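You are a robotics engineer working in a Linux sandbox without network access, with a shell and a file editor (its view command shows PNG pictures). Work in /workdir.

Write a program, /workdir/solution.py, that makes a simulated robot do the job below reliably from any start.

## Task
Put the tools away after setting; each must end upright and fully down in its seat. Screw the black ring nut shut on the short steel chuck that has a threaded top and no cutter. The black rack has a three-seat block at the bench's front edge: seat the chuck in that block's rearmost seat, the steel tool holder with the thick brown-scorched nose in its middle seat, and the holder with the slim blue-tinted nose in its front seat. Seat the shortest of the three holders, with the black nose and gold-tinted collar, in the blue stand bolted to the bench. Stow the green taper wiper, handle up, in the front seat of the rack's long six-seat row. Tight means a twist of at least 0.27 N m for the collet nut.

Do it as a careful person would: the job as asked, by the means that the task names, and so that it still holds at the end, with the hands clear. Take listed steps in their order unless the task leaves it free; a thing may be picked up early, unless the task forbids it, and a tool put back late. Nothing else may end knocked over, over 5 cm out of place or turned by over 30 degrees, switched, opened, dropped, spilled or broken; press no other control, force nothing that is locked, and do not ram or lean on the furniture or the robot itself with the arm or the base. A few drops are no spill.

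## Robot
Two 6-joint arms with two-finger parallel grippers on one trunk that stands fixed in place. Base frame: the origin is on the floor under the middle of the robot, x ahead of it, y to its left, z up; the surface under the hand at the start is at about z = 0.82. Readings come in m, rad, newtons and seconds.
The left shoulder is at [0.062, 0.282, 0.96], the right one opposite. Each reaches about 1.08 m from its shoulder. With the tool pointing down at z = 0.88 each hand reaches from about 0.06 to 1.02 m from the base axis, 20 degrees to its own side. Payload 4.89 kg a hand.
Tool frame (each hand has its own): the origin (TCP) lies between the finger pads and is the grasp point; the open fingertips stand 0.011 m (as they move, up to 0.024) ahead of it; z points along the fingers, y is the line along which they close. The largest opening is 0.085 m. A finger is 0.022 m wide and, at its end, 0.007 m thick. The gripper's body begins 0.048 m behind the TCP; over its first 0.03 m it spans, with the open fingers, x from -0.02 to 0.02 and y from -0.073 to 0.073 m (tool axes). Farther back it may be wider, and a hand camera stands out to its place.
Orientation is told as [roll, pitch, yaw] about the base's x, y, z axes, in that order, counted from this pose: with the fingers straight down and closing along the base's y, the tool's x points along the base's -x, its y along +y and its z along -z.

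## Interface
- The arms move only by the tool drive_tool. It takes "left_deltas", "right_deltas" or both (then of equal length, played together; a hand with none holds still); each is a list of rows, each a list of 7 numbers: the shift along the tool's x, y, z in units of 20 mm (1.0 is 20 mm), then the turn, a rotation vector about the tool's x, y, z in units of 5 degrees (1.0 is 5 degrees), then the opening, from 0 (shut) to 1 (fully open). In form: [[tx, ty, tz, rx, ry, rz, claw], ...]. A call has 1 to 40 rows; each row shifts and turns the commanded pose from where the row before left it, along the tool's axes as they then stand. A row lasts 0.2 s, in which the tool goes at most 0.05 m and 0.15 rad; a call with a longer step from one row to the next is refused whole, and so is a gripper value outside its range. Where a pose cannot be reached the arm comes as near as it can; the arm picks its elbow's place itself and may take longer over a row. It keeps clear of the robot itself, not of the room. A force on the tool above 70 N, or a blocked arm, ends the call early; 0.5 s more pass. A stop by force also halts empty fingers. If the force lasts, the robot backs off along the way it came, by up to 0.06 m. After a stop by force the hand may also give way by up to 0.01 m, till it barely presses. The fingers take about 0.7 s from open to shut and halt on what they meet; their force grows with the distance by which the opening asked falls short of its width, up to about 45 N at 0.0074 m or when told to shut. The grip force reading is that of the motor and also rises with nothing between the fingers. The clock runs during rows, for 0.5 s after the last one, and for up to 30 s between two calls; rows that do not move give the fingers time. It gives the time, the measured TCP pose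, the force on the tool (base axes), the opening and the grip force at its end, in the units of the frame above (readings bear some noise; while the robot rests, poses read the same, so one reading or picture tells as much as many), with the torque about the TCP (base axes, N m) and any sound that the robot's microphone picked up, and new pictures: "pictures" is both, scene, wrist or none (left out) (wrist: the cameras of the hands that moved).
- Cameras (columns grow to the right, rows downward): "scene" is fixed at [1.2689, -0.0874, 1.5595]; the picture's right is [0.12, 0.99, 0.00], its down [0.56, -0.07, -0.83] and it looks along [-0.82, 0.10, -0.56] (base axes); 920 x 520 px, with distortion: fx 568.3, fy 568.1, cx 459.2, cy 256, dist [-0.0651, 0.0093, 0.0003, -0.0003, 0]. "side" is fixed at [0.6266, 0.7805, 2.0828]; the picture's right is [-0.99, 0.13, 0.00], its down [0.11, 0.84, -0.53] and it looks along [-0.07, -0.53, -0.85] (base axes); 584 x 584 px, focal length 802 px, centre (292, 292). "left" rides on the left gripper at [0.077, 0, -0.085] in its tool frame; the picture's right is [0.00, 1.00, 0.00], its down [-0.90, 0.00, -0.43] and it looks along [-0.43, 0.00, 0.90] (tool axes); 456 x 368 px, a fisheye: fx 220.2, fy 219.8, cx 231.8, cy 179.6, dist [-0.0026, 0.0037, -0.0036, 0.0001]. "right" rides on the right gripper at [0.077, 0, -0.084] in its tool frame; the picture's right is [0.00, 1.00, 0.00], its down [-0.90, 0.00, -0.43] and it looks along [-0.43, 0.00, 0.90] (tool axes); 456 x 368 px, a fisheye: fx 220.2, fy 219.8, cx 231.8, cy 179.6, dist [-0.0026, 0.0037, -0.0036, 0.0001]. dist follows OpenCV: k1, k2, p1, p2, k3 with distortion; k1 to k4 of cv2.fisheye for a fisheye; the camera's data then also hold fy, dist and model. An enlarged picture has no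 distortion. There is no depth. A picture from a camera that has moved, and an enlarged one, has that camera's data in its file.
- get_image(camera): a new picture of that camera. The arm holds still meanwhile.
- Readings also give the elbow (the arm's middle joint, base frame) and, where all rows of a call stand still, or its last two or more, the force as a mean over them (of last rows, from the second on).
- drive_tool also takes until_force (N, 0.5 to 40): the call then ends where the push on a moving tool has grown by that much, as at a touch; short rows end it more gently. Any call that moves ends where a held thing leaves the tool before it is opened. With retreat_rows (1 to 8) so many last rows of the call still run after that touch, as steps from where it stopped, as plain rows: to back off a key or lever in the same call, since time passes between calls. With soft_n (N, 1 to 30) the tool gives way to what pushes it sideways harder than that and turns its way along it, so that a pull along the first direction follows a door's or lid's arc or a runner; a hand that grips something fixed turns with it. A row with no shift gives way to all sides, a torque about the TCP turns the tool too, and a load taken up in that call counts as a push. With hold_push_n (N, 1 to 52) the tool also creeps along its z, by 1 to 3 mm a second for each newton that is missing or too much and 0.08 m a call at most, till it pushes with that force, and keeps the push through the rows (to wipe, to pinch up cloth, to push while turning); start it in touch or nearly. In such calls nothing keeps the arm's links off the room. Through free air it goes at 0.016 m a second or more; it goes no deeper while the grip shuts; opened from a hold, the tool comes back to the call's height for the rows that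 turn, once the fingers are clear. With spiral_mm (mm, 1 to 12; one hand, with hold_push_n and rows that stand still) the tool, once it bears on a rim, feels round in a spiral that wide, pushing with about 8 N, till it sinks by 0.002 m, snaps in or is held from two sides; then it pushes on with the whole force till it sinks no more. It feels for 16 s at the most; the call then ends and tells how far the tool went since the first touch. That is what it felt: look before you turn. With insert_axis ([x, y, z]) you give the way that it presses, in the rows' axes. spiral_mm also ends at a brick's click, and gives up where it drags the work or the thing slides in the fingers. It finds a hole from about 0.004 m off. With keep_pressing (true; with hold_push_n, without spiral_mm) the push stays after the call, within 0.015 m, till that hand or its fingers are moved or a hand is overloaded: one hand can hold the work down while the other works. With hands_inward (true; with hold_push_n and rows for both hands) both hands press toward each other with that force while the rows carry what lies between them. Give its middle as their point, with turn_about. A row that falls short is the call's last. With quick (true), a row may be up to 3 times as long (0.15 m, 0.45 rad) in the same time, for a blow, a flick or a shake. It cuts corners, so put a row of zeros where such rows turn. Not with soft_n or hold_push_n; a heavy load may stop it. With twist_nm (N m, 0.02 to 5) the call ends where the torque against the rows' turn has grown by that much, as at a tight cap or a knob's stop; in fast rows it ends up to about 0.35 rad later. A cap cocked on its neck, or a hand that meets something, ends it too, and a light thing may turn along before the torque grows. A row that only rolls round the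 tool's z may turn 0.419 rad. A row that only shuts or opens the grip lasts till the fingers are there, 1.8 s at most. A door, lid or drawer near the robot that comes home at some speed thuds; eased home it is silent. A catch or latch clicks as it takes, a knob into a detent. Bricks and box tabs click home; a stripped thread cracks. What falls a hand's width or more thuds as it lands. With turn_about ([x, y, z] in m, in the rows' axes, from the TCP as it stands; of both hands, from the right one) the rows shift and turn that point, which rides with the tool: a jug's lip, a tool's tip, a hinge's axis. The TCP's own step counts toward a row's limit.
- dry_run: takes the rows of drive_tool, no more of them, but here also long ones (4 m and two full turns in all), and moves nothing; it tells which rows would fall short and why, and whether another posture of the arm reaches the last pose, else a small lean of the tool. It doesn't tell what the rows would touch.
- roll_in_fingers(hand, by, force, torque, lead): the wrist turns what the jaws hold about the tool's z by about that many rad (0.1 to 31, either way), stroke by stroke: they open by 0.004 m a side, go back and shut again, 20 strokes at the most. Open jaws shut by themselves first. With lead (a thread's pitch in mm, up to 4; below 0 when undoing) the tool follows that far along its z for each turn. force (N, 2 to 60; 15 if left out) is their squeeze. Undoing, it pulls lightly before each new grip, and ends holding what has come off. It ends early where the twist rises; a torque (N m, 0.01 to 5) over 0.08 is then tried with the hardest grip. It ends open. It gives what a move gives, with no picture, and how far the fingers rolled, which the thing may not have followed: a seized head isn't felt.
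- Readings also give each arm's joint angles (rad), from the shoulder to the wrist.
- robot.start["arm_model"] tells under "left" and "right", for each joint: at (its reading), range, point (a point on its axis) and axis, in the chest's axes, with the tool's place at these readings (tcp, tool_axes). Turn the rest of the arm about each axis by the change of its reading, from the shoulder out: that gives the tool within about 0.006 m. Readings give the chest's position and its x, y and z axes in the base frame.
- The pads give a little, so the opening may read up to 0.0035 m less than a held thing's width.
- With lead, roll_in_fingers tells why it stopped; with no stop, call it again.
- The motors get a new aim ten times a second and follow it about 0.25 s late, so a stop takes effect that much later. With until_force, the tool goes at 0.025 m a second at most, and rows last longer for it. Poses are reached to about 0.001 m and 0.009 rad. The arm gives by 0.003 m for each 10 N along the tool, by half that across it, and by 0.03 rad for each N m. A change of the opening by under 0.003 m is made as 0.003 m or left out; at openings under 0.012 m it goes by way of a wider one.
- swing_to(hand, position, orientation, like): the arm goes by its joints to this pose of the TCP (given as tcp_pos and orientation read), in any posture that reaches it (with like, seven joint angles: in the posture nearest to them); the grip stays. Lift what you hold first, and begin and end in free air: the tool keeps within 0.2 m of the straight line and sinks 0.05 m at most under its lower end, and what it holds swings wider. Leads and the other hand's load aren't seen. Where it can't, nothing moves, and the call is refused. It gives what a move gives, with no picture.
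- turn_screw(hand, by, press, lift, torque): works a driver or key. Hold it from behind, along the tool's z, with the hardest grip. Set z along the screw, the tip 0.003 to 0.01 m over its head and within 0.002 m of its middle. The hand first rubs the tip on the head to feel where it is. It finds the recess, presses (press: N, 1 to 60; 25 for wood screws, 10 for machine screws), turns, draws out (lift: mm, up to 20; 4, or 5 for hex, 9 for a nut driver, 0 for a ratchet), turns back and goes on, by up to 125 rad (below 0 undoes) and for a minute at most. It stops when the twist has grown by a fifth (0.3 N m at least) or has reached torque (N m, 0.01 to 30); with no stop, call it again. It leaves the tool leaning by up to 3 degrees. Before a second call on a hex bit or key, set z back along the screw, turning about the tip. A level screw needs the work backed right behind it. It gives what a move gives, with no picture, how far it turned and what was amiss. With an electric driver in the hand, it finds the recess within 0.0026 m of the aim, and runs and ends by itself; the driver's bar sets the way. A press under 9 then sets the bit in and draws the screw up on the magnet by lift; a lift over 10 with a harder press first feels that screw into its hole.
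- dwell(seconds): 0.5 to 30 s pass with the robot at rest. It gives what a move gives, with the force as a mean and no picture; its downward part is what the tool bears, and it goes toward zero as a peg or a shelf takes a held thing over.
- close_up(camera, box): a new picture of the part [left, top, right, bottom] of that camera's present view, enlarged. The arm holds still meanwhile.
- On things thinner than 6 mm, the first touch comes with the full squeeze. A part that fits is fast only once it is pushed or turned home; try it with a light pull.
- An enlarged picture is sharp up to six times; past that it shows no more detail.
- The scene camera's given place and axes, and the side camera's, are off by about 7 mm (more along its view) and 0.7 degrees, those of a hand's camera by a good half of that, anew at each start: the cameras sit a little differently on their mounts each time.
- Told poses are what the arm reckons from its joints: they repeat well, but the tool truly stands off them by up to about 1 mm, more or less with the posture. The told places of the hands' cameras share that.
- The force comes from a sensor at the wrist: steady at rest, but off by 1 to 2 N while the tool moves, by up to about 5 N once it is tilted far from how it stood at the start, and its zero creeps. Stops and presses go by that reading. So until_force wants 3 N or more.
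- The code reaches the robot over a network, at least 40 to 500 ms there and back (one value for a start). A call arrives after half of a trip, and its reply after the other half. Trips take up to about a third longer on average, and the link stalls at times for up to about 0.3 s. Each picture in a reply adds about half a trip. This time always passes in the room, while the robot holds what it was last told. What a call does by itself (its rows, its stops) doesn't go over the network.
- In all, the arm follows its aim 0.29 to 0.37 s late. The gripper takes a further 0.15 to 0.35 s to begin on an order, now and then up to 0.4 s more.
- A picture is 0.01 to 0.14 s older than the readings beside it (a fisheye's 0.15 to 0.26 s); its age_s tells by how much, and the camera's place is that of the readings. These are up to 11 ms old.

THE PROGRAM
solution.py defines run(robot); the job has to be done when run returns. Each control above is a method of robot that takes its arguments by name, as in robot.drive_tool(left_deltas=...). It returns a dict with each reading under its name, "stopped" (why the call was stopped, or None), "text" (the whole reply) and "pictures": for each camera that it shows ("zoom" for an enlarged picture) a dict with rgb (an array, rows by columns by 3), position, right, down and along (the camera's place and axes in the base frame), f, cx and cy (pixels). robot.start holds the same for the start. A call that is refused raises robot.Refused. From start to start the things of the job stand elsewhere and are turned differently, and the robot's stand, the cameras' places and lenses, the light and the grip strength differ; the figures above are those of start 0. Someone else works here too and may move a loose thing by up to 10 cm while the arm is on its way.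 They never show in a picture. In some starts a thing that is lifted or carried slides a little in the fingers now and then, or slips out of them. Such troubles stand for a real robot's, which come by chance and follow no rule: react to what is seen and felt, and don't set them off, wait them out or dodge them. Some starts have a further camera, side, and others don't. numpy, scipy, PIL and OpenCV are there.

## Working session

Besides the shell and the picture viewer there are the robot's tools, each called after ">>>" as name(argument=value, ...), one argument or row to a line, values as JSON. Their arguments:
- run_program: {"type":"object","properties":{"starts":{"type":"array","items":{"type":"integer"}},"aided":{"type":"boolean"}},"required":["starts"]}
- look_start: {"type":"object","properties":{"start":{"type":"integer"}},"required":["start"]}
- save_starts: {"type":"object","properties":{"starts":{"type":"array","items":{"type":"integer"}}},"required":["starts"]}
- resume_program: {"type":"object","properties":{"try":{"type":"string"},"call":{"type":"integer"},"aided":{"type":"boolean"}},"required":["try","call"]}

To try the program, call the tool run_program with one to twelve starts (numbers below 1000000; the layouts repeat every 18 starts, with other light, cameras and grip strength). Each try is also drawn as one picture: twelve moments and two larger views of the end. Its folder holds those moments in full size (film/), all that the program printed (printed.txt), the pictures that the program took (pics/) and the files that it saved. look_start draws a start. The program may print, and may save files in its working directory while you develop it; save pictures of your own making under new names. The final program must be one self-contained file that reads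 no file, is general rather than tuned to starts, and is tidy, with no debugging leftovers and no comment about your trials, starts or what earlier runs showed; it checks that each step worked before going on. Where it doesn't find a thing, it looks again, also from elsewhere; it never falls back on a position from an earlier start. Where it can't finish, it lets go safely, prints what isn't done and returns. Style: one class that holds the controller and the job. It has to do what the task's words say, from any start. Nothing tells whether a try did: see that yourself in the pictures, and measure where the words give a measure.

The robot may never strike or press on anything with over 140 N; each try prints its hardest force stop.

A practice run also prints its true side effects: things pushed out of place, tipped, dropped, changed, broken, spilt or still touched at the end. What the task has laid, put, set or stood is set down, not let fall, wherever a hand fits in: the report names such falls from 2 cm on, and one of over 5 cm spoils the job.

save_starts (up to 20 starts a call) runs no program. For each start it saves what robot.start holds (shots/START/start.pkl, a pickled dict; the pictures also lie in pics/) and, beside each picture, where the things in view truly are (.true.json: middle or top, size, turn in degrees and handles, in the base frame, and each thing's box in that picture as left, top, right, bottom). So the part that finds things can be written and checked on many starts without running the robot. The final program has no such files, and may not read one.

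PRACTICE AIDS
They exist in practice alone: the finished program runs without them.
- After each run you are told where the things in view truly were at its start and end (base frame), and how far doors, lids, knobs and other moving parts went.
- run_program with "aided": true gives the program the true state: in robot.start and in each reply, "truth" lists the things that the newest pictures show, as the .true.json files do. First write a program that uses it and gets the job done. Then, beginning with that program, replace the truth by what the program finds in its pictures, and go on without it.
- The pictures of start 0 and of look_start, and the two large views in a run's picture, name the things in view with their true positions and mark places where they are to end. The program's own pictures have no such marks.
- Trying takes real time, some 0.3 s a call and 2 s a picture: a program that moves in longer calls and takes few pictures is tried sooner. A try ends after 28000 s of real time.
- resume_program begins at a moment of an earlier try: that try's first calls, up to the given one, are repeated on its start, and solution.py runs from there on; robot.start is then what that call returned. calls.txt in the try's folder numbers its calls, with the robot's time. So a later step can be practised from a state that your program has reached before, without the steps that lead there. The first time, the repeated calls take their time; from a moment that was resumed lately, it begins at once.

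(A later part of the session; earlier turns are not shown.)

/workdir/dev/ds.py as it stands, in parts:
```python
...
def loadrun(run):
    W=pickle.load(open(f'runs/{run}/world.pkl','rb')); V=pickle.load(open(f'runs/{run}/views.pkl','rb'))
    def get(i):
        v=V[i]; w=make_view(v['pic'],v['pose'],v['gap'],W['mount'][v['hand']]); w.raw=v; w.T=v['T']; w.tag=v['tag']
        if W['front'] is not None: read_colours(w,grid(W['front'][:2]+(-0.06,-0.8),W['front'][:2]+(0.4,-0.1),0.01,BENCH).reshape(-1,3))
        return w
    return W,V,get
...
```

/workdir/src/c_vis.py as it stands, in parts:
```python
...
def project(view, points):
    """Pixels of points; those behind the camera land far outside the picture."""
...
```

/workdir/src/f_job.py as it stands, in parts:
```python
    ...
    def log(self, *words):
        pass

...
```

View /workdir/start0/pics/000_scene.png

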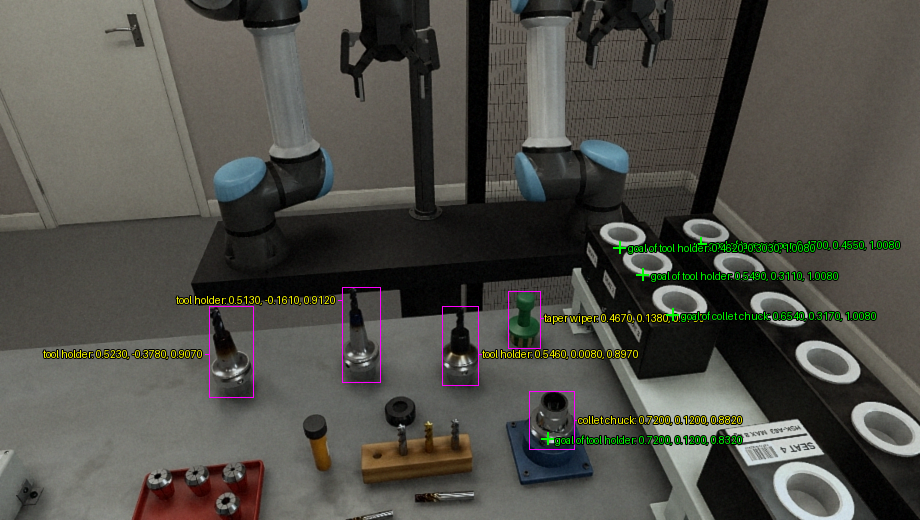

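```bash
cd /workdir && ls runs | tail -30; cat tmp/ed.py; cat dev/ds.py; cat dev/x1.py | head -60; cat runs/014_start4/log.txt | tail -90 | cut -c1-260
```

```text
006_start4
006_start5
006_start6
007_start1
008_start0
008_start1
008_start11
008_start14
008_start17
008_start2
008_start30
008_start7
009_start0
009_start13
010_start0
010_start3
011_start0
012_start0
013_start1
013_start2
013_start4
013_start6
014_start10
014_start11
014_start2
014_start4
014_start5
014_start7
014_start8
014_start9
def sub(f,a,b,n=1):
    s=open(f).read(); assert a in s,(f,a); open(f,'w').write(s.replace(a,b) if n==0 else s.replace(a,b,n))
def swap(f,start,end,new):
    s=open(f).read(); i=s.index(start); j=s.index(end,i+1) if end else len(s); open(f,'w').write(s[:i]+new+s[j:])
E='src/e_class.py'; F='src/f_job.py'; D='src/d_things.py'; C='src/c_vis.py'; B='src/b_kin.py'
import pickle,sys,time,glob
sys.path.insert(0,'dev')
from mont import mont
exec(''.join(open(f).read() for f in sorted(glob.glob('src/[a-d]_*.py'))))
def load(run,mounts=None):
    V=pickle.load(open(f'runs/{run}/views.pkl','rb')); out=[]
    for v in V:
        w=make_view(v['pic'],v['pose'],v['gap'],np.zeros(6) if mounts is None else mounts[v['hand']]); w.tag=v['tag']; w.hand=v['hand']; w.T=v['T']; w.pose=v['pose']; w.gap=v['gap']; out.append(w)
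    return out
def tr(T,n,z): t=T[n]; return np.array([*t.get('centre',t.get('top'))[:2],z])
def draw(view,items,k=2,mask=False,crop=None):
    im=view.rgb[...,::-1].copy()
    im=(255*(im/255)**0.7).astype('u1')
    if mask: im[view.free<0.5,2]=120
    im=cv2.resize(im,None,fx=k,fy=k,interpolation=cv2.INTER_CUBIC)
    allp=[]
    for body,foot,axis in items:
        frame,out,up=facing_frame(view,foot,axis)
        e=outline(body,out,up,6/k*np.hypot(out,up)/view.focal[0]); px,_=edge_pixels(view,foot,frame,e); allp.append(px)
        for p,w in zip(px,e[:,6]):
            q=((p+.5)*k-.5); cv2.circle(im,(int(q[0]*16),int(q[1]*16)),10,(0,255,0) if w>0.5 else (0,200,255),-1,cv2.LINE_AA,4)
    if crop:
        P=np.vstack(allp); c=(P.min(0)+P.max(0))/2*k; r=max((P.max(0)-P.min(0)).max()*k*0.6,20)
        im=cv2.getRectSubPix(im,(int(2*r),int(2*r)),tuple(map(float,c)))
    return im
RUNS=[f'008_start{s}' for s in (0,1,2,7,11,14,17,30)]
def loadrun(run):
    W=pickle.load(open(f'runs/{run}/world.pkl','rb')); V=pickle.load(open(f'runs/{run}/views.pkl','rb'))
    def get(i):
        v=V[i]; w=make_view(v['pic'],v['pose'],v['gap'],W['mount'][v['hand']]); w.raw=v; w.T=v['T']; w.tag=v['tag']
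        if W['front'] is not None: read_colours(w,grid(W['front'][:2]+(-0.06,-0.8),W['front'][:2]+(0.4,-0.1),0.01,BENCH).reshape(-1,3))
        return w
    return W,V,get
np.set_printoptions(suppress=True,linewidth=200,precision=3)
def show(s,tag):
    s.look('left',tag); l=s.state; n,c=s.T['nut'],s.T['chuck']
    print(tag,l['left_tcp_pos'],round(np.degrees(l['left_orientation'][2]),1),'F',l['left_contact_force'],'T',l['left_wrist_torque'],'gap',l['left_finger_gap'],'nut',n['yaw'],'rel',(n['yaw']-c['yaw'])%360,(l['stopped'] or '')[:40])
def dr(s,rows,**o): s.state=s.r.drive_tool(left_deltas=rows,**o)
def run(robot):
    s=C.__new__(C); s.r=robot; s.state=robot.start; s.claw=dict(left=0.,right=1.); s.T={}; s.out=[]
    st=ST
    s.arms={h:arm_of(st['arm_model'][h],np.array(st['chest position'])) for h in HANDS}
    show(s,'open')
    s.claw['left']=0.064/0.085
    p=tool_pose([0.72,0.12,0.975],140*DEG); s.go('left',p)
    c=s.claw['left']=0.029/0.085
    Z=[0,0,0,0,0,0,c]; dr(s,[Z]); s.go('left',p)
    dr(s,[[0,0,0.1,0,0,0,c]]*15,until_force=5); show(s,'touch')
    for push,sign in ((30,1),(40,1),(50,1),(50,-1),(50,-1)):
        dr(s,[Z]*12+[[0,0,0,0,0,0.1*sign,c]]*16+[Z]*3,hold_push_n=push); show(s,'push%d %d'%(push,sign))
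        q=s.pose('left'); q[2]=0.968; s.go('left',q); show(s,' up')
        dr(s,[[0,0,0.1,0,0,0,c]]*15,until_force=5)
    s.go('left',p)
#218 located blue [ 0.559 -0.177  0.82 ] [0. 0. 1.] 0.44 err [ 0.1 -1.9  0.5] tilt 0.0 true 0
   #219 t465 r 1  [0.4619, -0.1339, 1.0937] [  0.  -35.2 -24.4] F [0.3, -0.5, 0.4] T [0.06, 0.12, 0.02] gap 0.0497 0.1 
   #220 t467 r 6  [0.4901, -0.1514, 1.0105] [ -0.2 -44.6 -19.9] F [0.3, -0.3, 0.6] T [0.02, 0.17, 0.03] gap 0.0497 0.1 
#221 look 71 recheck<recheck
#221 recheck blue [0.2 0.3 0. ] err [ 0.3 -1.6  0.5] tilt 0.0 true 0
   #222 t469 r 5  [0.5262, -0.165, 0.9718] [ -0.2 -45.2 -19.4] F [0.1, -0.3, 0.8] T [0.01, 0.17, 0.01] gap 0.0497 0.1 
#223 look 72 recheck<recheck
#223 recheck blue [-0.1  0.5 -0. ] err [ 0.2 -1.1  0.5] tilt 0.0 true 0
   #224 t473 r 12 {'until_force': 7} [0.5573, -0.1756, 0.9396] [  0.3 -44.8 -20.3] F [-0.3, -0.3, 0.5] T [0.02, 0.1, 0.05] gap 0.0497 0.1 
   #225 t474 r 1  [0.5575, -0.1748, 0.9397] [  0.1 -44.8 -20.1] F [0.4, 0.8, 0.8] T [-0.06, 0.14, 0.04] gap 0.0251 37.2 
   #226 t476 r 6  [0.5575, -0.1748, 0.9602] [  0.3 -44.9 -20.3] F [0.0, -2.0, 0.8] T [-0.01, 0.08, 0.0] gap 0.0227 36.8 
   #227 t480 r 13  [0.5567, -0.1753, 1.1925] [  0.1 -45.1 -20.1] F [0.1, 0.1, -9.9] T [-0.02, 0.1, -0.02] gap 0.0227 36.2 
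   #228 t485 r 23  [0.512, 0.2517, 1.1915] [ -0.3 -44.6  39.6] F [-0.4, -0.4, -9.2] T [-0.06, 0.11, -0.04] gap 0.0227 36.4 
#229 look 73 look_at_held<look_at_held
#229 held blue shift [12.  -2.6 16.9] turn 1.5 err [-0.6 -1.5 -0.2] tilt 1.5 true 1
   #230 t487 r 4  [0.5104, 0.2509, 1.188] [  1.6 -43.8  38.6] F [0.0, -0.6, -9.1] T [-0.06, 0.15, 0.0] gap 0.0227 36.0 
   #231 t491 r 15 {'until_force': 14} [0.5098, 0.2501, 1.1479] [  1.5 -43.9  38.6] F [-0.9, -1.2, -4.5] T [-0.03, 0.05, -0.03] gap 0.0227 37.2 stopped in row 15 (right hand): the force on the tool changed by as much as was asked; the
   #232 t492 r 1  [0.5099, 0.2501, 1.148] [  1.5 -43.8  38.6] F [-0.4, -0.7, 0.3] T [0.0, 0.06, -0.01] gap 0.05 0.1 
   #233 t495 r 8  [0.4579, 0.2055, 1.22] [  1.5 -43.8  38.6] F [-0.5, -0.6, 0.4] T [-0.01, 0.07, -0.04] gap 0.05 0.2 
#234 look 74 stow<attempt
#234 seated blue True 0.47 [0.6 0.3 0.5] err [ 0.5 -0.9 -0.1] tilt 0.1 true 0
   #235 t498 r 12  [0.5173, -0.1123, 1.0998] [ -0.1 -19.9  34.2] F [-0.4, 0.0, 0.9] T [-0.04, 0.04, -0.03] gap 0.05 0.0 
#236 look 75 look_around<locate
   #237 t502 r 15  [0.4828, -0.0131, 1.079] [  0.  -34.9 -41.3] F [0.8, -0.2, 0.2] T [0.04, 0.15, -0.02] gap 0.05 0.1 
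#238 look 76 look_around<locate
#238 located black [ 0.562 -0.08   0.82 ] [0. 0. 1.] 0.39 err [-0.1 -1.3 -0. ] tilt 0.0 true 0
   #239 t504 r 1  [0.4829, -0.0131, 1.079] [  0.  -34.9 -41.2] F [1.0, -0.2, 0.5] T [0.05, 0.19, -0.04] gap 0.0581 0.0 
   #240 t508 r 16  [0.5145, -0.1361, 0.9779] [  0.  -45.3  49.9] F [-0.1, -0.2, 0.5] T [-0.08, 0.12, -0.03] gap 0.0581 0.2 
#241 look 77 recheck<recheck
#241 recheck black [ 0.2  0.  -0. ] err [ 0.1 -1.3 -0. ] tilt 0.0 true 0
   #242 t510 r 5  [0.5404, -0.1068, 0.9379] [  0.1 -44.9  50.1] F [-0.4, -1.6, 0.7] T [0.03, 0.08, 0.04] gap 0.0581 0.1 
#243 look 78 recheck<recheck
#243 recheck black [-0.2 -0.1 -0. ] err [-0.1 -1.4 -0. ] tilt 0.0 true 0
   #244 t514 r 12 {'until_force': 7} [0.5604, -0.0828, 0.9066] [  0.1 -44.9  50.1] F [-0.7, -0.8, 0.9] T [-0.05, 0.06, -0.05] gap 0.0581 0.1 
   #245 t516 r 1  [0.5606, -0.0824, 0.9102] [ -0.1 -45.3  50.3] F [2.0, 0.8, 10.0] T [0.0, 0.04, -0.03] gap 0.0343 36.0 
   #246 t518 r 6  [0.5604, -0.0829, 0.9264] [  0.2 -44.7  50. ] F [-0.2, -0.8, -9.2] T [-0.04, 0.12, 0.0] gap 0.0343 36.7 
   #247 t520 r 5  [0.5599, -0.083, 0.9891] [  0.  -45.   50.2] F [0.1, -0.7, -9.4] T [-0.03, 0.14, 0.0] gap 0.0343 36.6 
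   #248 t523 r 15  [0.7689, 0.0652, 0.9899] [ -0.3 -45.3  50.2] F [-0.5, -1.1, -9.0] T [-0.04, 0.1, -0.01] gap 0.0343 36.2 
#249 look 79 look_at_held<look_at_held
#249 held black shift [-0.8 -0.7  0.7] turn 0.7 err [ 0.2 -1.5 -0.2] tilt 0.6 true 0
   #250 t526 r 5  [0.7663, 0.0659, 0.9648] [  0.  -44.8  50. ] F [-0.2, -0.8, -9.0] T [-0.07, 0.13, 0.01] gap 0.0343 36.6 
   #251 t527 r 2  [0.7668, 0.0666, 0.9641] [ -0.6 -44.5  50.4] F [-0.3, -0.8, -8.7] T [-0.08, 0.14, -0.02] gap 0.0343 36.2 
   #252 t530 r 15 {'until_force': 14} [0.7677, 0.0669, 0.9232] [ -0.4 -44.8  50.3] F [1.5, 0.4, -5.1] T [0.02, 0.03, -0.02] gap 0.0343 36.1 stopped in row 15 (right hand): the force on the tool changed by as much as was asked; the
   #253 t532 r 1  [0.7675, 0.0669, 0.9234] [ -0.5 -44.9  50.4] F [-0.3, -1.2, 0.5] T [0.02, 0.09, 0.01] gap 0.0589 0.1 
   #254 t534 r 8  [0.722, 0.0129, 0.9941] [ -0.5 -44.9  50.4] F [-0.5, -0.5, 0.3] T [-0.04, 0.07, -0.05] gap 0.0589 0.1 
#255 look 80 stow<attempt
#255 seated black True 0.43 [-1.  -0.2  0.3] err [-0.5 -1.4  0.3] tilt 0.6 true 0
   #256 t540 r 21  [0.2998, -0.5183, 1.2732] [-0.1 -0.1  0.3] F [-0.4, 0.2, 0.5] T [-0.04, -0.05, -0.01] gap 0.0589 0.1 
   #257 t544 l 17  [0.4666, 0.0901, 1.0762] [  0.  -20.  -11.5] F [-0.1, 1.0, -1.2] T [-0.15, -0.05, -0.01] gap 0.0497 0.1 
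#258 look 81 look_around<locate
   #259 t548 l 16  [0.5179, 0.0245, 1.0767] [  0.1 -19.9  88.4] F [-1.0, 0.0, -0.6] T [0.06, -0.11, -0.01] gap 0.0497 0.1 
#260 look 82 look_around<locate
#260 located wiper [0.52  0.083 0.82 ] [0. 0. 1.] 0.54 err [-0.5  1.6  0.5] tilt 0.0 true 0
   #261 t550 l 1  [0.5179, 0.0245, 1.0767] [  0.1 -19.9  88.3] F [-1.1, 0.1, 0.1] T [0.02, -0.1, -0.01] gap 0.0575 0.0 
   #262 t555 l 21  [0.5031, 0.1035, 1.0097] [  0.2 -15.3 -50.1] F [0.0, -0.5, -0.5] T [0.05, -0.04, 0.03] gap 0.0575 0.1 
#263 look 83 recheck<recheck
#263 recheck wiper [ 0.  -0.3 -0. ] err [-0.4  1.3  0.5] tilt 0.0 true 0
   #264 t557 l 5  [0.5114, 0.0911, 0.9571] [ -0.2 -14.6 -50. ] F [-0.4, 0.3, -0.7] T [-0.09, -0.08, 0.0] gap 0.0575 0.2 
#265 look 84 recheck<recheck
#265 recheck wiper [ 0.1  0.1 -0. ] err [-0.3  1.4  0.5] tilt 0.0 true 0
   #266 t561 l 12 {'until_force': 7} [0.5201, 0.0831, 0.9132] [  0.1 -15.1 -50.1] F [-0.2, 0.1, -0.4] T [-0.04, -0.04, 0.01] gap 0.0575 0.0 
   #267 t563 l 1  [0.52, 0.0831, 0.9134] [  0.1 -15.1 -50.1] F [0.2, 0.3, -0.5] T [-0.06, 0.0, 0.0] gap 0.0332 36.5 
   #268 t565 l 6  [0.5197, 0.083, 0.9332] [  0.1 -15.2 -50.1] F [0.4, 0.2, -2.4] T [-0.09, 0.01, -0.02] gap 0.0332 36.9 
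   #269 t570 l 20  [0.5194, 0.0819, 1.3266] [  0.1 -15.1 -50.1] F [-0.3, -0.3, -1.6] T [0.0, -0.07, 0.01] gap 0.0332 36.4 
   #270 t575 l 17  [0.5188, 0.4048, 1.3268] [  0.2 -14.8 -30.1] F [-0.3, -0.1, -2.1] T [-0.01, -0.08, 0.02] gap 0.0332 36.2 
   #271 t578 l 11  [0.5189, 0.4054, 1.1672] [  0.2 -14.8 -30.1] F [-0.4, 0.8, -1.4] T [-0.13, -0.08, 0.01] gap 0.0332 36.8 
#272 look 85 look_at_held<look_at_held
#272 held wiper shift [-0.6  0.1 -0.4] turn 0.4 err [-0.7  0.7 -0.2] tilt 0.2 true 1
   #273 t580 l 5  [0.5196, 0.4053, 1.1416] [  0.6 -15.  -30.2] F [-0.5, 0.8, -1.6] T [-0.13, -0.09, 0.0] gap 0.0332 36.5 
   #274 t583 l 15 {'until_force': 6} [0.5198, 0.406, 1.1034] [  0.6 -15.1 -30.2] F [-0.3, 0.3, -0.1] T [-0.12, -0.07, 0.0] gap 0.0332 36.7 stopped in row 13 (left hand): the force on the tool changed by as much as was asked; the 
   #275 t584 l 1  [0.5198, 0.406, 1.1034] [  0.6 -15.1 -30.2] F [-0.2, 0.7, -0.8] T [-0.11, -0.06, 0.02] gap 0.0575 0.0 
   #276 t587 l 8  [0.4969, 0.4181, 1.1998] [  0.6 -15.1 -30.2] F [0.4, 0.1, -0.6] T [-0.03, 0.02, 0.01] gap 0.0575 0.1 
#277 look 86 stow<attempt
#277 seated wiper True 0.59 [0.3 0.9 1.4] err [ 0.4  1.1 -1.3] tilt 0.7 true 0
   #278 t590 l 10  [0.349, 0.5799, 1.3302] [-0.1  0.1  0.1] F [-0.2, -0.7, 0.1] T [0.1, -0.05, 0.0] gap 0.0575 0.0 
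   #279 t595 r 21  [0.5491, 0.1945, 1.2552] [ -0.1 -34.9  51.6] F [-0.7, -0.6, 0.6] T [-0.03, 0.02, -0.05] gap 0.0589 0.1 
#280 look 87 look_around<check_seated
#280 seated brown True 0.46 [-0.2  0.8  0.3] err [ 0.9 -0.8 -0.8] tilt 0.4 true 0
   #281 t597 r 5  [0.4658, 0.1827, 1.2602] [ -0.1 -35.2  55.9] F [0.1, -0.5, 0.7] T [-0.02, 0.1, -0.01] gap 0.0589 0.1 
#282 look 88 look_around<check_seated
#282 seated blue True 0.51 [0.4 0.1 0.4] err [ 0.4 -1.3 -0.2] tilt 0.3 true 0
   #283 t601 r 12  [0.728, -0.0043, 1.069] [  0.4 -34.9  59.6] F [-0.7, -0.2, 0.9] T [-0.09, 0.03, -0.07] gap 0.0589 0.2 
#284 look 89 look_around<check_seated
#284 seated black True 0.43 [-0.6  0.9 -0.1] err [-0.5 -1.2 -0.1] tilt 0.3 true 0
   #285 t606 r 20  [0.2969, -0.5179, 1.2693] [ 0.2  0.  -0.4] F [-0.1, 0.3, 0.5] T [-0.06, -0.01, -0.01] gap 0.0589 0.1 
   #286 t608 l 9  [0.4811, 0.4074, 1.2378] [  0.  -19.9  -1.6] F [-0.5, 1.1, -1.4] T [-0.15, -0.12, -0.02] gap 0.0575 0.1 
#287 look 90 look_around<check_seated
#287 seated wiper True 0.53 [0.6 0.8 0.8] err [ 0.6  1.4 -1.9] tilt 0.1 true 0
   #288 t611 l 9  [0.3496, 0.5804, 1.3299] [-0.2  0.  -0.2] F [-0.3, -0.6, -0.6] T [0.09, -0.04, -0.01] gap 0.0575 0.1 
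#288 UNDONE seating the chuck the chuck was not found
```

```bash
cd /workdir && grep -n "MISHAP" runs/01[34]_start*/log.txt | cut -c1-150; echo; grep -n -B14 -A22 "MISHAP the chuck slipped" runs/014_start4/log.txt | cut -c1-220 | head -80
```

```text
runs/013_start1/log.txt:70:#58 MISHAP the collet nut slipped in the fingers
runs/013_start1/log.txt:74:#60 MISHAP2 the collet nut slipped in the fingers
runs/013_start2/log.txt:12:#11 MISHAP the rack was not found
runs/013_start4/log.txt:12:#11 MISHAP the rack was not found
runs/014_start2/log.txt:69:#57 MISHAP the collet nut slipped in the fingers
runs/014_start2/log.txt:152:#126 MISHAP no free spot for the collet nut
runs/014_start2/log.txt:186:#154 MISHAP the collet nut slipped in the fingers
runs/014_start2/log.txt:388:#321 MISHAP its seat is taken by the chuck
runs/014_start4/log.txt:71:#59 MISHAP the collet nut slipped in the fingers
runs/014_start4/log.txt:141:#120 MISHAP the chuck slipped in the fingers
runs/014_start4/log.txt:191:#170 MISHAP the chuck was not found
runs/014_start4/log.txt:224:#184 MISHAP the brown-nosed holder slipped in the fingers
runs/014_start8/log.txt:69:#57 MISHAP the collet nut slipped in the fingers

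127-   #110 t236 l 16  [0.781, 0.124, 1.0889] [  -0.3  -20.2 -101.3] F [-0.2, -0.6, -0.3] T [0.05, -0.05, -0.05] gap 0.0327 0.1 
128-#111 look 32 look_around<locate
129-#111 located chuck [0.77  0.07  0.834] [-0.001 -0.002  1.   ] 0.37 err [0.3 1.3 0.7] tilt 0.1 true 0
130-   #112 t238 l 1  [0.781, 0.124, 1.0888] [  -0.3  -20.2 -101.2] F [-0.4, -0.7, -0.6] T [0.05, -0.08, -0.04] gap 0.0737 0.0 
131-   #113 t242 l 14  [0.7459, 0.0802, 1.0213] [  0.2 -15.3 -20. ] F [0.0, 0.6, -0.7] T [-0.08, -0.02, 0.01] gap 0.0737 0.0 
132-#114 look 33 recheck<recheck
133-#114 recheck chuck [ 0.3  0.2 -0. ] err [0.6 1.5 0.7] tilt 0.1 true 0
134-   #115 t244 l 5  [0.7587, 0.074, 0.9688] [  0.2 -15.2 -20. ] F [-0.5, 0.4, -0.7] T [-0.08, -0.07, 0.02] gap 0.0737 0.0 
135-#116 look 34 recheck<recheck
136-#116 recheck chuck [-0.1 -0.  -0. ] err [0.5 1.5 0.7] tilt 0.1 true 0
137-   #117 t247 l 12 {'until_force': 7} [0.7699, 0.0698, 0.9247] [ -0.2 -14.8 -20. ] F [-0.4, 0.4, -0.6] T [-0.08, -0.07, 0.02] gap 0.0737 0.0 
138-   #118 t250 l 1  [0.7698, 0.0698, 0.9247] [ -0.2 -14.8 -19.9] F [-0.5, 1.0, -0.2] T [-0.07, -0.04, 0.03] gap 0.0483 36.1 
139-   #119 t253 l 10  [0.7703, 0.0706, 0.9741] [ -0.2 -14.8 -19.9] F [-1.0, 0.3, -11.7] T [-0.07, -0.18, 0.01] gap 0.0483 36.2 
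140-   #120 t255 l 12  [0.7236, 0.0922, 1.1381] [  0.2 -15.  -20. ] F [-0.1, 0.4, -1.0] T [-0.08, -0.04, 0.01] gap 0.0 23.4 stopped in row 10 (left hand): the held thing left the tool; the commanded pose is now the heard
141:#120 MISHAP the chuck slipped in the fingers
142-   #122 t258 l 1  [0.7235, 0.0922, 1.138] [  0.2 -14.9 -20.1] F [-0.1, 0.7, -1.7] T [-0.11, -0.07, 0.0] gap 0.0497 0.0 
143-   #123 t260 l 6  [0.6751, 0.1164, 1.0527] [  0.2 -19.9 -26.2] F [0.0, 1.0, -1.3] T [-0.16, -0.06, 0.0] gap 0.0497 0.0 
144-#124 look 35 look_around<locate
145-   #125 t264 l 15  [0.656, 0.0133, 1.0321] [ -0.2 -35.   48.9] F [-1.9, 2.4, -1.3] T [-0.16, -0.21, -0.13] gap 0.0497 0.0 
146-#126 look 36 look_around<locate
147-   #127 t272 l 20  [0.3499, 0.5811, 1.329] [-0.1  0.   0. ] F [-0.2, -0.8, -0.4] T [0.13, -0.04, -0.02] gap 0.0497 0.0 
148-   #128 t273 r 1  [0.2999, -0.5204, 1.2706] [ 0.  -0.1  0. ] F [0.2, -0.3, 0.4] T [0.05, 0.04, 0.0] gap 0.0853 0.0 
149-   #129 t278 r 18  [0.6132, 0.0227, 1.2076] [ 0.  -0.1  0. ] F [-0.6, -0.4, 0.6] T [0.05, -0.08, 0.0] gap 0.0853 0.0 
150-#130 look 37 look_from<overview
151-   #131 t280 r 8  [0.6531, -0.1785, 1.2083] [ 0.  -0.1  0. ] F [-0.3, 0.0, 0.1] T [0.0, -0.04, 0.0] gap 0.0853 0.0 
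152-#132 look 38 look_from<overview
153-   #133 t283 r 9  [0.6326, -0.4073, 1.2075] [-0.1  0.3  0. ] F [0.0, 0.6, 0.4] T [-0.08, 0.02, -0.01] gap 0.0853 0.1 
154-#134 look 39 look_from<overview
155-   #135 t286 r 8  [0.4428, -0.3275, 1.2079] [  0.  -20.   -0.1] F [0.3, 0.0, 0.3] T [-0.02, 0.1, -0.01] gap 0.0853 0.0 
156-#136 look 40 look_from<overview
157-   #137 t289 r 11  [0.4425, -0.0285, 1.2086] [  0.  -20.   -0.1] F [-0.2, -0.8, 0.3] T [0.09, 0.03, 0.02] gap 0.0853 0.1 
158-#138 look 41 look_from<overview
159-   #139 t299 r 10  [0.622, 0.0701, 1.0316] [  0. -35.  13.] F [-0.5, -0.9, 0.4] T [0.05, 0.05, 0.04] gap 0.0853 0.0 
160-#140 look 42 look_around<locate
161-   #141 t303 r 13  [0.7194, -0.012, 1.0317] [ -0.1 -35.1  87.6] F [-0.6, -0.4, 0.8] T [-0.05, -0.03, -0.07] gap 0.0853 0.0 
162-#142 look 43 look_around<locate
163-   #143 t307 r 1  [0.7194, -0.012, 1.0316] [ -0.1 -35.1  87.6] F [-0.5, -0.6, 0.8] T [-0.03, -0.03, -0.07] gap 0.0853 0.0 
```

```bash
cd /workdir && for r in 013_start1 013_start2 013_start4 013_start6 014_start8 014_start2 014_start4; do echo == $r; grep -B5 "MISHAP.*slipped" runs/$r/log.txt | cut -c1-170; done
```

```text
== 013_start1
#54 recheck nut [ 0.1  0.3 -0. ] err [ 1.8 -0.2  0.1] tilt 0.0 true 0
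   #55 t110 r 12 {'until_force': 7} [0.6217, -0.2005, 0.8435] [ -0.3  -0.1 -19.7] F [0.0, -0.1, 0.1] T [-0.02, 0.01, 0.0] gap 0.0744 0.0 
   #56 t112 r 1  [0.6217, -0.2005, 0.8434] [ -0.3  -0.1 -19.7] F [0.2, -0.1, 0.3] T [-0.02, 0.02, 0.0] gap 0.0493 33.0 
   #57 t114 r 6  [0.6216, -0.2004, 0.8635] [ -0.3  -0.1 -19.7] F [-0.1, -0.6, -1.1] T [0.08, -0.02, -0.02] gap 0.0493 34.0 
   #58 t116 r 8  [0.622, -0.2005, 0.9486] [ -0.4   0.1 -19.7] F [0.3, 0.2, 0.1] T [-0.03, 0.07, -0.01] gap 0.0211 2.0 stopped in row 6 (right hand): the held thing left t
#58 MISHAP the collet nut slipped in the fingers
#59 look 24 look_at_held<look_at_held
#59 held nut shift [-0.  0.  0.] turn 0.0 err [  0.9  -3.5 105.3] tilt 0.3 true 0
   #60 t118 r 7  [0.598, -0.1669, 0.8781] [ -0.3  -0.1 -19.7] F [-0.1, -0.4, 0.6] T [0.05, -0.01, 0.0] gap 0.0 27.0 
#60 MISHAP2 the collet nut slipped in the fingers
== 013_start2
== 013_start4
== 013_start6
== 014_start8
#53 recheck nut [-0.5 -0.1  0. ] err [-0.3 -0.   0.1] tilt 0.0 true 0
   #54 t114 l 12 {'until_force': 7} [0.6694, -0.1506, 0.8433] [  -0.1    0.3 -150.2] F [0.4, 0.3, 0.3] T [-0.01, 0.07, 0.01] gap 0.0745 0.0 
   #55 t117 l 1  [0.6693, -0.1506, 0.8434] [   0.     0.3 -150.2] F [0.8, -0.1, 0.0] T [0.01, 0.11, 0.01] gap 0.05 29.6 
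   #56 t119 l 6  [0.6692, -0.1506, 0.8635] [   0.     0.3 -150.2] F [0.5, 0.4, -2.5] T [-0.03, 0.1, -0.02] gap 0.05 29.1 
   #57 t121 l 8  [0.6693, -0.1499, 0.9638] [   0.2    0.4 -150.2] F [0.5, -0.2, -0.1] T [0.05, 0.08, -0.05] gap 0.032 1.9 stopped in row 7 (left hand): the held thing lef
#57 MISHAP the collet nut slipped in the fingers
== 014_start2
#53 recheck nut [-0.2  0.1 -0. ] err [0.6 0.4 0.1] tilt 0.0 true 0
   #54 t105 l 12 {'until_force': 7} [0.7202, -0.0997, 0.8435] [  0.   -0.3 -20. ] F [-0.2, -0.1, 0.3] T [0.0, -0.02, 0.02] gap 0.0745 0.1 
   #55 t107 l 1  [0.72, -0.0997, 0.8437] [  0.1  -0.1 -20. ] F [-0.2, 0.2, 0.2] T [0.0, 0.06, 0.03] gap 0.0492 21.9 
   #56 t109 l 6  [0.7202, -0.0997, 0.8637] [  0.   -0.2 -20. ] F [0.1, -0.5, -1.5] T [0.07, 0.04, 0.02] gap 0.0492 21.4 
   #57 t111 l 8  [0.7206, -0.1001, 0.9818] [  0.1   0.1 -20. ] F [-0.5, 0.6, 0.1] T [-0.09, -0.08, -0.01] gap 0.0333 1.3 stopped in row 8 (left hand): the held thing left
#57 MISHAP the collet nut slipped in the fingers
--
#150 recheck nut [-0.1 -0.3  0. ] err [-1.7 -1.6 -2. ] tilt 178.0 true 179
   #151 t331 r 12 {'until_force': 7} [0.6996, 0.0271, 0.8454] [  0.   45.1 -59.7] F [-1.3, 0.9, -1.8] T [0.1, -0.07, -0.09] gap 0.0728 0.1 
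   #152 t333 r 1  [0.7005, 0.0275, 0.8456] [ -0.1  45.1 -59.8] F [-2.1, 0.3, -1.8] T [0.16, -0.12, -0.17] gap 0.0485 21.6 
   #153 t335 r 6  [0.7, 0.0279, 0.8648] [  0.   45.  -59.7] F [-1.4, 1.5, -3.0] T [-0.01, -0.09, -0.09] gap 0.0485 21.5 
   #154 t336 r 6  [0.6997, 0.0273, 0.934] [  0.1  44.9 -59.8] F [-1.4, 0.7, -1.7] T [0.1, -0.09, -0.11] gap 0.0087 1.5 stopped in row 6 (right hand): the held thing left 
#154 MISHAP the collet nut slipped in the fingers
== 014_start4
   #55 t106 l 2  [0.6707, -0.1486, 0.8433] [ 0.4  0.  49.6] F [-0.5, -0.4, 0.1] T [0.07, -0.07, 0.0] gap 0.0745 0.0 
   #56 t108 l 1  [0.6709, -0.1491, 0.8433] [ 0.3 -0.2 49.6] F [-0.3, 0.1, -0.1] T [0.03, -0.07, -0.01] gap 0.0491 36.4 
   #57 t110 l 6  [0.6708, -0.1492, 0.8632] [ 0.3 -0.2 49.7] F [-0.7, -0.5, -2.3] T [0.07, -0.1, -0.01] gap 0.0491 36.8 
   #58 t112 l 8  [0.6715, -0.1494, 0.982] [ 0.3 -0.2 49.7] F [-0.2, -0.1, -1.7] T [0.01, -0.04, -0.02] gap 0.0491 36.5 
   #59 t114 l 24  [0.69, -0.1069, 0.9823] [ 0.3  0.  67.6] F [-0.3, -0.9, -0.3] T [0.14, -0.05, -0.01] gap 0.0248 1.6 stopped in row 6 (left hand): the held thing left th
#59 MISHAP the collet nut slipped in the fingers
--
#116 recheck chuck [-0.1 -0.  -0. ] err [0.5 1.5 0.7] tilt 0.1 true 0
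   #117 t247 l 12 {'until_force': 7} [0.7699, 0.0698, 0.9247] [ -0.2 -14.8 -20. ] F [-0.4, 0.4, -0.6] T [-0.08, -0.07, 0.02] gap 0.0737 0.0 
   #118 t250 l 1  [0.7698, 0.0698, 0.9247] [ -0.2 -14.8 -19.9] F [-0.5, 1.0, -0.2] T [-0.07, -0.04, 0.03] gap 0.0483 36.1 
   #119 t253 l 10  [0.7703, 0.0706, 0.9741] [ -0.2 -14.8 -19.9] F [-1.0, 0.3, -11.7] T [-0.07, -0.18, 0.01] gap 0.0483 36.2 
   #120 t255 l 12  [0.7236, 0.0922, 1.1381] [  0.2 -15.  -20. ] F [-0.1, 0.4, -1.0] T [-0.08, -0.04, 0.01] gap 0.0 23.4 stopped in row 10 (left hand): the held thing left
#120 MISHAP the chuck slipped in the fingers
--
   #180 t386 r 12 {'until_force': 7} [0.5687, -0.4182, 0.9238] [  0.  -45.2 -60.1] F [0.9, 0.1, 0.8] T [0.07, 0.15, -0.04] gap 0.0559 0.0 
   #181 t388 r 1  [0.569, -0.418, 0.9239] [ -0.1 -45.2 -60. ] F [2.5, 1.1, 1.4] T [0.05, 0.18, -0.02] gap 0.0324 36.9 
   #182 t390 r 6  [0.5698, -0.4178, 0.9452] [  0.2 -45.2 -60.2] F [2.1, 1.7, 3.6] T [0.09, 0.16, -0.03] gap 0.0284 36.9 
   #183 t394 r 13  [0.5703, -0.4177, 1.1744] [  0.  -45.1 -60.1] F [0.7, 0.1, -11.5] T [-0.02, 0.08, -0.03] gap 0.0284 36.4 
   #184 t401 r 34  [0.6, 0.2592, 1.1724] [  0.2 -44.9  29.8] F [0.1, -1.0, -10.6] T [0.03, 0.14, 0.04] gap 0.0273 36.6 
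#184 MISHAP the brown-nosed holder slipped in the fingers
```

```bash
cd /workdir && cat > tmp/mv.py <<'E'
import re,glob,sys,numpy as np
for f in sorted(sum([glob.glob(f'runs/{p}_start*/log.txt') for p in sys.argv[1:]],[])):
    S={};o=[]
    for l in open(f):
        m=re.match(r'#(\d+) survey (\w+)(?: chuck)? [\d.]+ \[([^\]]*)\]',l)
        if m: S[m[2]]=np.array(m[3].split(),float)
        m=re.match(r'#(\d+) located (\w+) \[([^\]]*)\]',l)
        if m and m[2] in S:
            p=np.array(m[3].split(),float); d=np.linalg.norm(p-S[m[2]]); S[m[2]]=p
            if d>0.01: o.append(f'#{m[1]} {m[2]} {d:.3f}')
        if 'recheck FAILED' in l: o.append(l.strip()[:70])
    print(f.split('/')[1],o)
E
python tmp/mv.py 013 014; grep -h "held .* shift" runs/01[34]_start*/log.txt | awk '{print $3,$5,$6,$7,$8,$9,$10,$11}' | sort | awk '{printf "%s | ", $0} NR%3==0 {print ""}' | cut -c1-200 | head -40
```

```text
013_start1 []
013_start2 []
013_start4 []
013_start6 []
014_start10 []
014_start11 []
014_start2 ['#67 nut 0.036', '#94 nut 0.069', '#117 nut 0.031', '#144 nut 0.076', '#193 nut 0.018', '#216 nut 0.060', '#240 nut 0.044']
014_start4 ['#69 nut 0.019', '#198 brown 0.546', '#260 wiper 0.020']
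014_start5 []
014_start7 []
014_start8 ['#71 nut 0.056']
014_start9 []
black [ 0.1 -0. 0.9] turn 0.3 err | black [ 0.1 -0.8 -1.9] turn 0.1 err | black [ 0.3 -0.1 -1.6] turn 0.2 err | 
black [ 3.6 -0.7 2.3] turn 0.8 err | black [-0.2 -0. -0.3] turn 0.4 err [ | black [-0.4 -0.2 -0.5] turn 0.5 err [2.2 | 
black [-0.4 1. -0.9] turn 0.3 err [2.2 | black [-0.6 0.6 -0.6] turn 1.0 err [-1.7 | black [-0.8 -0.7 0.7] turn 0.7 err [ | 
black [-1.6 0.1 2.1] turn 1.8 err [-0.6 | black [0.1 0.9 0.4] turn 0.2 err [ | blue [ 0.1 -0.8 -1. ] turn 0.6 | 
blue [-0.6 -0.4 -0.5] turn 0.7 err [ | blue [-0.6 0.6 -0.3] turn 0.8 err [-1.9 | blue [-0.9 1.3 0.9] turn 1.2 err [-0.9 | 
blue [-1.2 -0.3 -0.3] turn 1.7 err [-0.3 | blue [-1.6 -0.3 -0.2] turn 0.9 err [1.8 | blue [-1.6 -0.4 0.1] turn 1.1 err [0.6 | 
blue [-1.8 -0.1 1.3] turn 1.1 err [0.9 | blue [0.3 0.5 0.1] turn 0.7 err [-0.7 | blue [12. -2.6 16.9] turn 1.5 err [-0.6 | 
brown [ 0.1 -1. 0.6] turn 0.5 err | brown [ 1.1 -0.1 -0.5] turn 0.4 err | brown [ 1.5 0.1 -1.1] turn 0.4 err | 
brown [ 3.8 -0.4 3.9] turn 1.1 err | brown [-0. -0.3 -1. ] turn 0.5 err | brown [-0.2 0.7 -0.5] turn 0.6 err [-2.1 | 
brown [-0.8 -0.3 5.5] turn 4.3 err [1. | brown [-1.1 -1.1 1.6] turn 0.5 err [ | brown [-1.3 0.5 1. ] turn 1.1 err | 
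brown [-1.4 -1. 8.5] turn 6.1 err [-0.3 | brown [-2. 0.2 0.8] turn 0.9 err [1.4 | brown [-2.6 0.6 3.7] turn 2.2 err [ | 
brown [-2.7 -0.1 3.1] turn 1.6 err [ | brown [-3.7 0.3 3.7] turn 3.7 err [-1.5 | brown [-5.2 -0.7 4.6] turn 5.1 err [-0.5 | 
brown [19.7 -0.8 18.1] turn 1.1 err [ | brown [3.6 0. 0.8] turn 0.3 err [ | chuck [ 0.2 -0.2 -0.7] turn 0.3 err | 
chuck [-0.1 0.2 -0.1] turn 0.1 err [-0.9 | chuck [-0.1 0.2 0.1] turn 0.2 err [0.7 | chuck [-0.1 0.5 0.5] turn 0.1 err [-0.4 | 
chuck [-0.3 0.5 -0.3] turn 0.1 err [-0.2 | chuck [-0.5 -0.1 0. ] turn 0.3 err | chuck [-0.7 0.5 -0.7] turn 0.1 err [-0.5 | 
chuck [-1.5 -0. -0.3] turn 0.4 err [-0.5 | nut [ 0.2 1.9 -1.5] turn 3.4 err | nut [ 1. -0.8 0.2] turn 0.2 err | 
nut [ 16.5 1.8 -18.1] turn 6.9 err | nut [-0. -0.6 1.9] turn 3.4 err [ | nut [-0. 0. 0.] turn 0.0 err [ | 
nut [-0. 1.2 1.7] turn 2.2 err [ | nut [-0.2 0.3 -0.3] turn 0.0 err [-0.2 | nut [-0.2 1. 1.8] turn 1.0 err [ | 
nut [-0.3 1. 0.1] turn 2.2 err [ | nut [-0.4 -0.5 -0. ] turn 1.1 err | nut [-0.5 -0.1 -0.3] turn 1.5 err [-0.4 | 
nut [-0.6 -0.4 -0.4] turn 1.5 err [-0.7 | nut [-0.7 0.8 -0.2] turn 1.1 err [-0.6 | nut [-1. -0.3 4.7] turn 0.6 err [-1.1 | 
nut [-1. -0.4 3.3] turn 4.1 err [ | nut [-1.5 0.7 -0.1] turn 1.7 err [-0.4 | nut [-1.9 0. -0.7] turn 1.9 err [-0.9 | 
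nut [0.1 1. 1.2] turn 1.4 err [ | nut [0.7 0.2 6.3] turn 1.8 err [-0.2 | wiper [ 0. 0.1 -1. ] turn 0.2 | 
wiper [ 0.1 -0.3 -0.8] turn 0.2 err | wiper [ 0.1 0.4 -0.8] turn 0.1 err | wiper [ 0.2 -0.2 0.2] turn 0.1 err | 
wiper [ 0.4 -0.1 -0.3] turn 0.2 err | wiper [ 0.4 0.2 -1.2] turn 0.1 err | wiper [ 0.5 -0.1 0. ] turn 0.4 | 
wiper [ 0.9 0.3 -0.3] turn 0.8 err | wiper [-0.3 0.1 0.4] turn 0.3 err [ | wiper [-0.4 0.2 0.2] turn 0.1 err [0.6 | 
wiper [-0.5 0. -0.4] turn 0.4 err [-0.6 | wiper [-0.6 0.1 -0.4] turn 0.4 err [-0.7 | wiper [-0.8 0.4 1.1] turn 0.4 err [-0.3 | 
wiper [-0.8 0.5 -1.1] turn 0.6 err [-0.5 | wiper [-0.9 0.3 -0.1] turn 0.3 err [-0.9 | wiper [2.9 1. 5.5] turn 0.2 err [-1.5 | 
```

```bash
cd /workdir && grep -E "located|MISHAP|held nut|recheck FAILED" runs/014_start2/log.txt | cut -c1-170 | head -50
```

```text
#48 located nut [ 0.721 -0.1    0.82 ] [0. 0. 1.] 0.46 err [1.1 0.3 0.1] tilt 0.0 true 0
#57 MISHAP the collet nut slipped in the fingers
#67 located nut [ 0.699 -0.122  0.839] [ 0.012 -0.039 -0.999] 0.40 err [ 1.3  0.5 -3.6] tilt 177.7 true 0
#81 held nut shift [ 16.5   1.8 -18.1] turn 6.9 err [  6.2 -23.6   1. ] tilt 94.8 true 90
#94 located nut [ 0.71  -0.054  0.842] [-0.336  0.942 -0.02 ] 0.42 err [ 1.3  0.8 -2.6] tilt 91.1 true 90
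#105 held nut shift [-0.3  1.   0.1] turn 2.2 err [ 0.8 -0.3 -2.7] tilt 89.3 true 93
#117 located nut [ 0.73  -0.031  0.844] [-0.358  0.932 -0.056] 0.28 err [-0.1  1.5 -0.4] tilt 93.2 true 90
#126 MISHAP no free spot for the collet nut
#128 held nut shift [-1.  -0.4  3.3] turn 4.1 err [ 0.1 -0.1 -2.9] tilt 89.2 true 90
#131 held nut shift [-0.5 -0.1 -0.3] turn 1.5 err [-0.4 -0.1  1. ] tilt 1.4 true 177
#144 located nut [0.697 0.037 0.841] [ 0.035  0.006 -0.999] 0.47 err [ 0.6  0.2 -2. ] tilt 178.0 true 179
#154 MISHAP the collet nut slipped in the fingers
#165 located nut [0.69  0.031 0.841] [-0.005 -0.069 -0.998] 0.44 err [ 1.4  0.2 -1.3] tilt 176.1 true 180
#180 held nut shift [ 0.2  1.9 -1.5] turn 3.4 err [-1.2 -0.5  0.9] tilt 83.7 true 90
#193 located nut [0.707 0.029 0.845] [-0.422  0.906 -0.025] 0.36 err [ 1.6  0.5 -0.5] tilt 91.4 true 90
#204 held nut shift [-0.   1.2  1.7] turn 2.2 err [ 0.9 -0.4 -1.7] tilt 89.1 true 90
#216 located nut [0.647 0.022 0.846] [-0.095  0.995 -0.041] 0.33 err [1.3 0.1 0.5] tilt 92.4 true 90
#228 held nut shift [-0.  -0.6  1.9] turn 3.4 err [ 1.2  0.9 -0.4] tilt 89.1 true 90
#240 located nut [0.691 0.026 0.844] [0.23  0.973 0.019] 0.29 err [ 0.9 -0.1 -0.5] tilt 88.9 true 90
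#251 held nut shift [-0.2  1.   1.8] turn 1.0 err [ 0.2 -1.3 -1.8] tilt 87.7 true 90
#263 located nut [0.695 0.027 0.843] [0.225 0.974 0.013] 0.40 err [ 1.6 -0.1 -0.6] tilt 89.2 true 90
#274 held nut shift [0.1 1.  1.2] turn 1.4 err [ 0.3 -1.3 -2. ] tilt 87.9 true 90
#283 located brown [ 0.612 -0.264  0.82 ] [0. 0. 1.] 0.33 err [-0.5 -1.1 -0. ] tilt 0.0 true 0
#305 located blue [ 0.62  -0.137  0.82 ] [0. 0. 1.] 0.35 err [-1.  -1.6  0.5] tilt 0.0 true 0
#321 MISHAP its seat is taken by the chuck
#326 located wiper [0.655 0.13  0.82 ] [0. 0. 1.] 0.53 err [0.5 0.4 0.5] tilt 0.0 true 0
```

```bash
cd /workdir && cat > tmp/b1.py <<'E'
exec(open('dev/ds.py').read())
W,V,get=loadrun('014_start2')
ims=[]
for i,v in enumerate(V):
    if v['tag']=='look_around<locate' and v['n']<200:
        t=v['T']['nut']; w=get(i); p=project(w,np.array(t['centre']))
        im=cv2.getRectSubPix(w.rgb[...,::-1].copy(),(70,70),tuple(map(float,p)))
        im=cv2.resize((255*(im/255)**0.55).astype('u1'),None,fx=3.5,fy=3.5,interpolation=cv2.INTER_CUBIC)
        cv2.putText(im,f"{i} #{v['n']} t{t['tilt']}",(3,14),0,0.5,(0,255,255)); ims.append(im)
print(len(ims))
cv2.imwrite('tmp/o.png',np.vstack([np.hstack(ims[k:k+6]) for k in (0,6)]))
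E
python tmp/b1.py; cat dev/mont.py
```

```text
14
import sys, cv2, numpy as np, pickle
def load(f):
    if f.endswith('.pkl'):
        d=pickle.load(open(f,'rb')); p=list(d['pictures'].values())[0]; return np.ascontiguousarray(p['rgb'][...,::-1])
    return cv2.imread(f)
def mont(ims,out,cols=3,H=456,labels=None):
    ims=[cv2.resize(i,(int(i.shape[1]*H/i.shape[0]),H),interpolation=cv2.INTER_CUBIC if i.shape[0]<H else cv2.INTER_AREA) for i in ims]
    if labels:
        for i,l in zip(ims,labels): cv2.putText(i,l,(3,14),0,0.45,(0,255,255),1)
    rows=[np.hstack(ims[i:i+cols]) for i in range(0,len(ims),cols)]
    W=max(r.shape[1] for r in rows)
    cv2.imwrite(out,np.vstack([np.pad(r,((0,0),(0,W-r.shape[1]),(0,0))) for r in rows]))
if __name__=='__main__':
    mont([load(f) for f in sys.argv[4:]],sys.argv[1],int(sys.argv[2]),int(sys.argv[3]),[f.split('/')[-1] for f in sys.argv[4:]])
```

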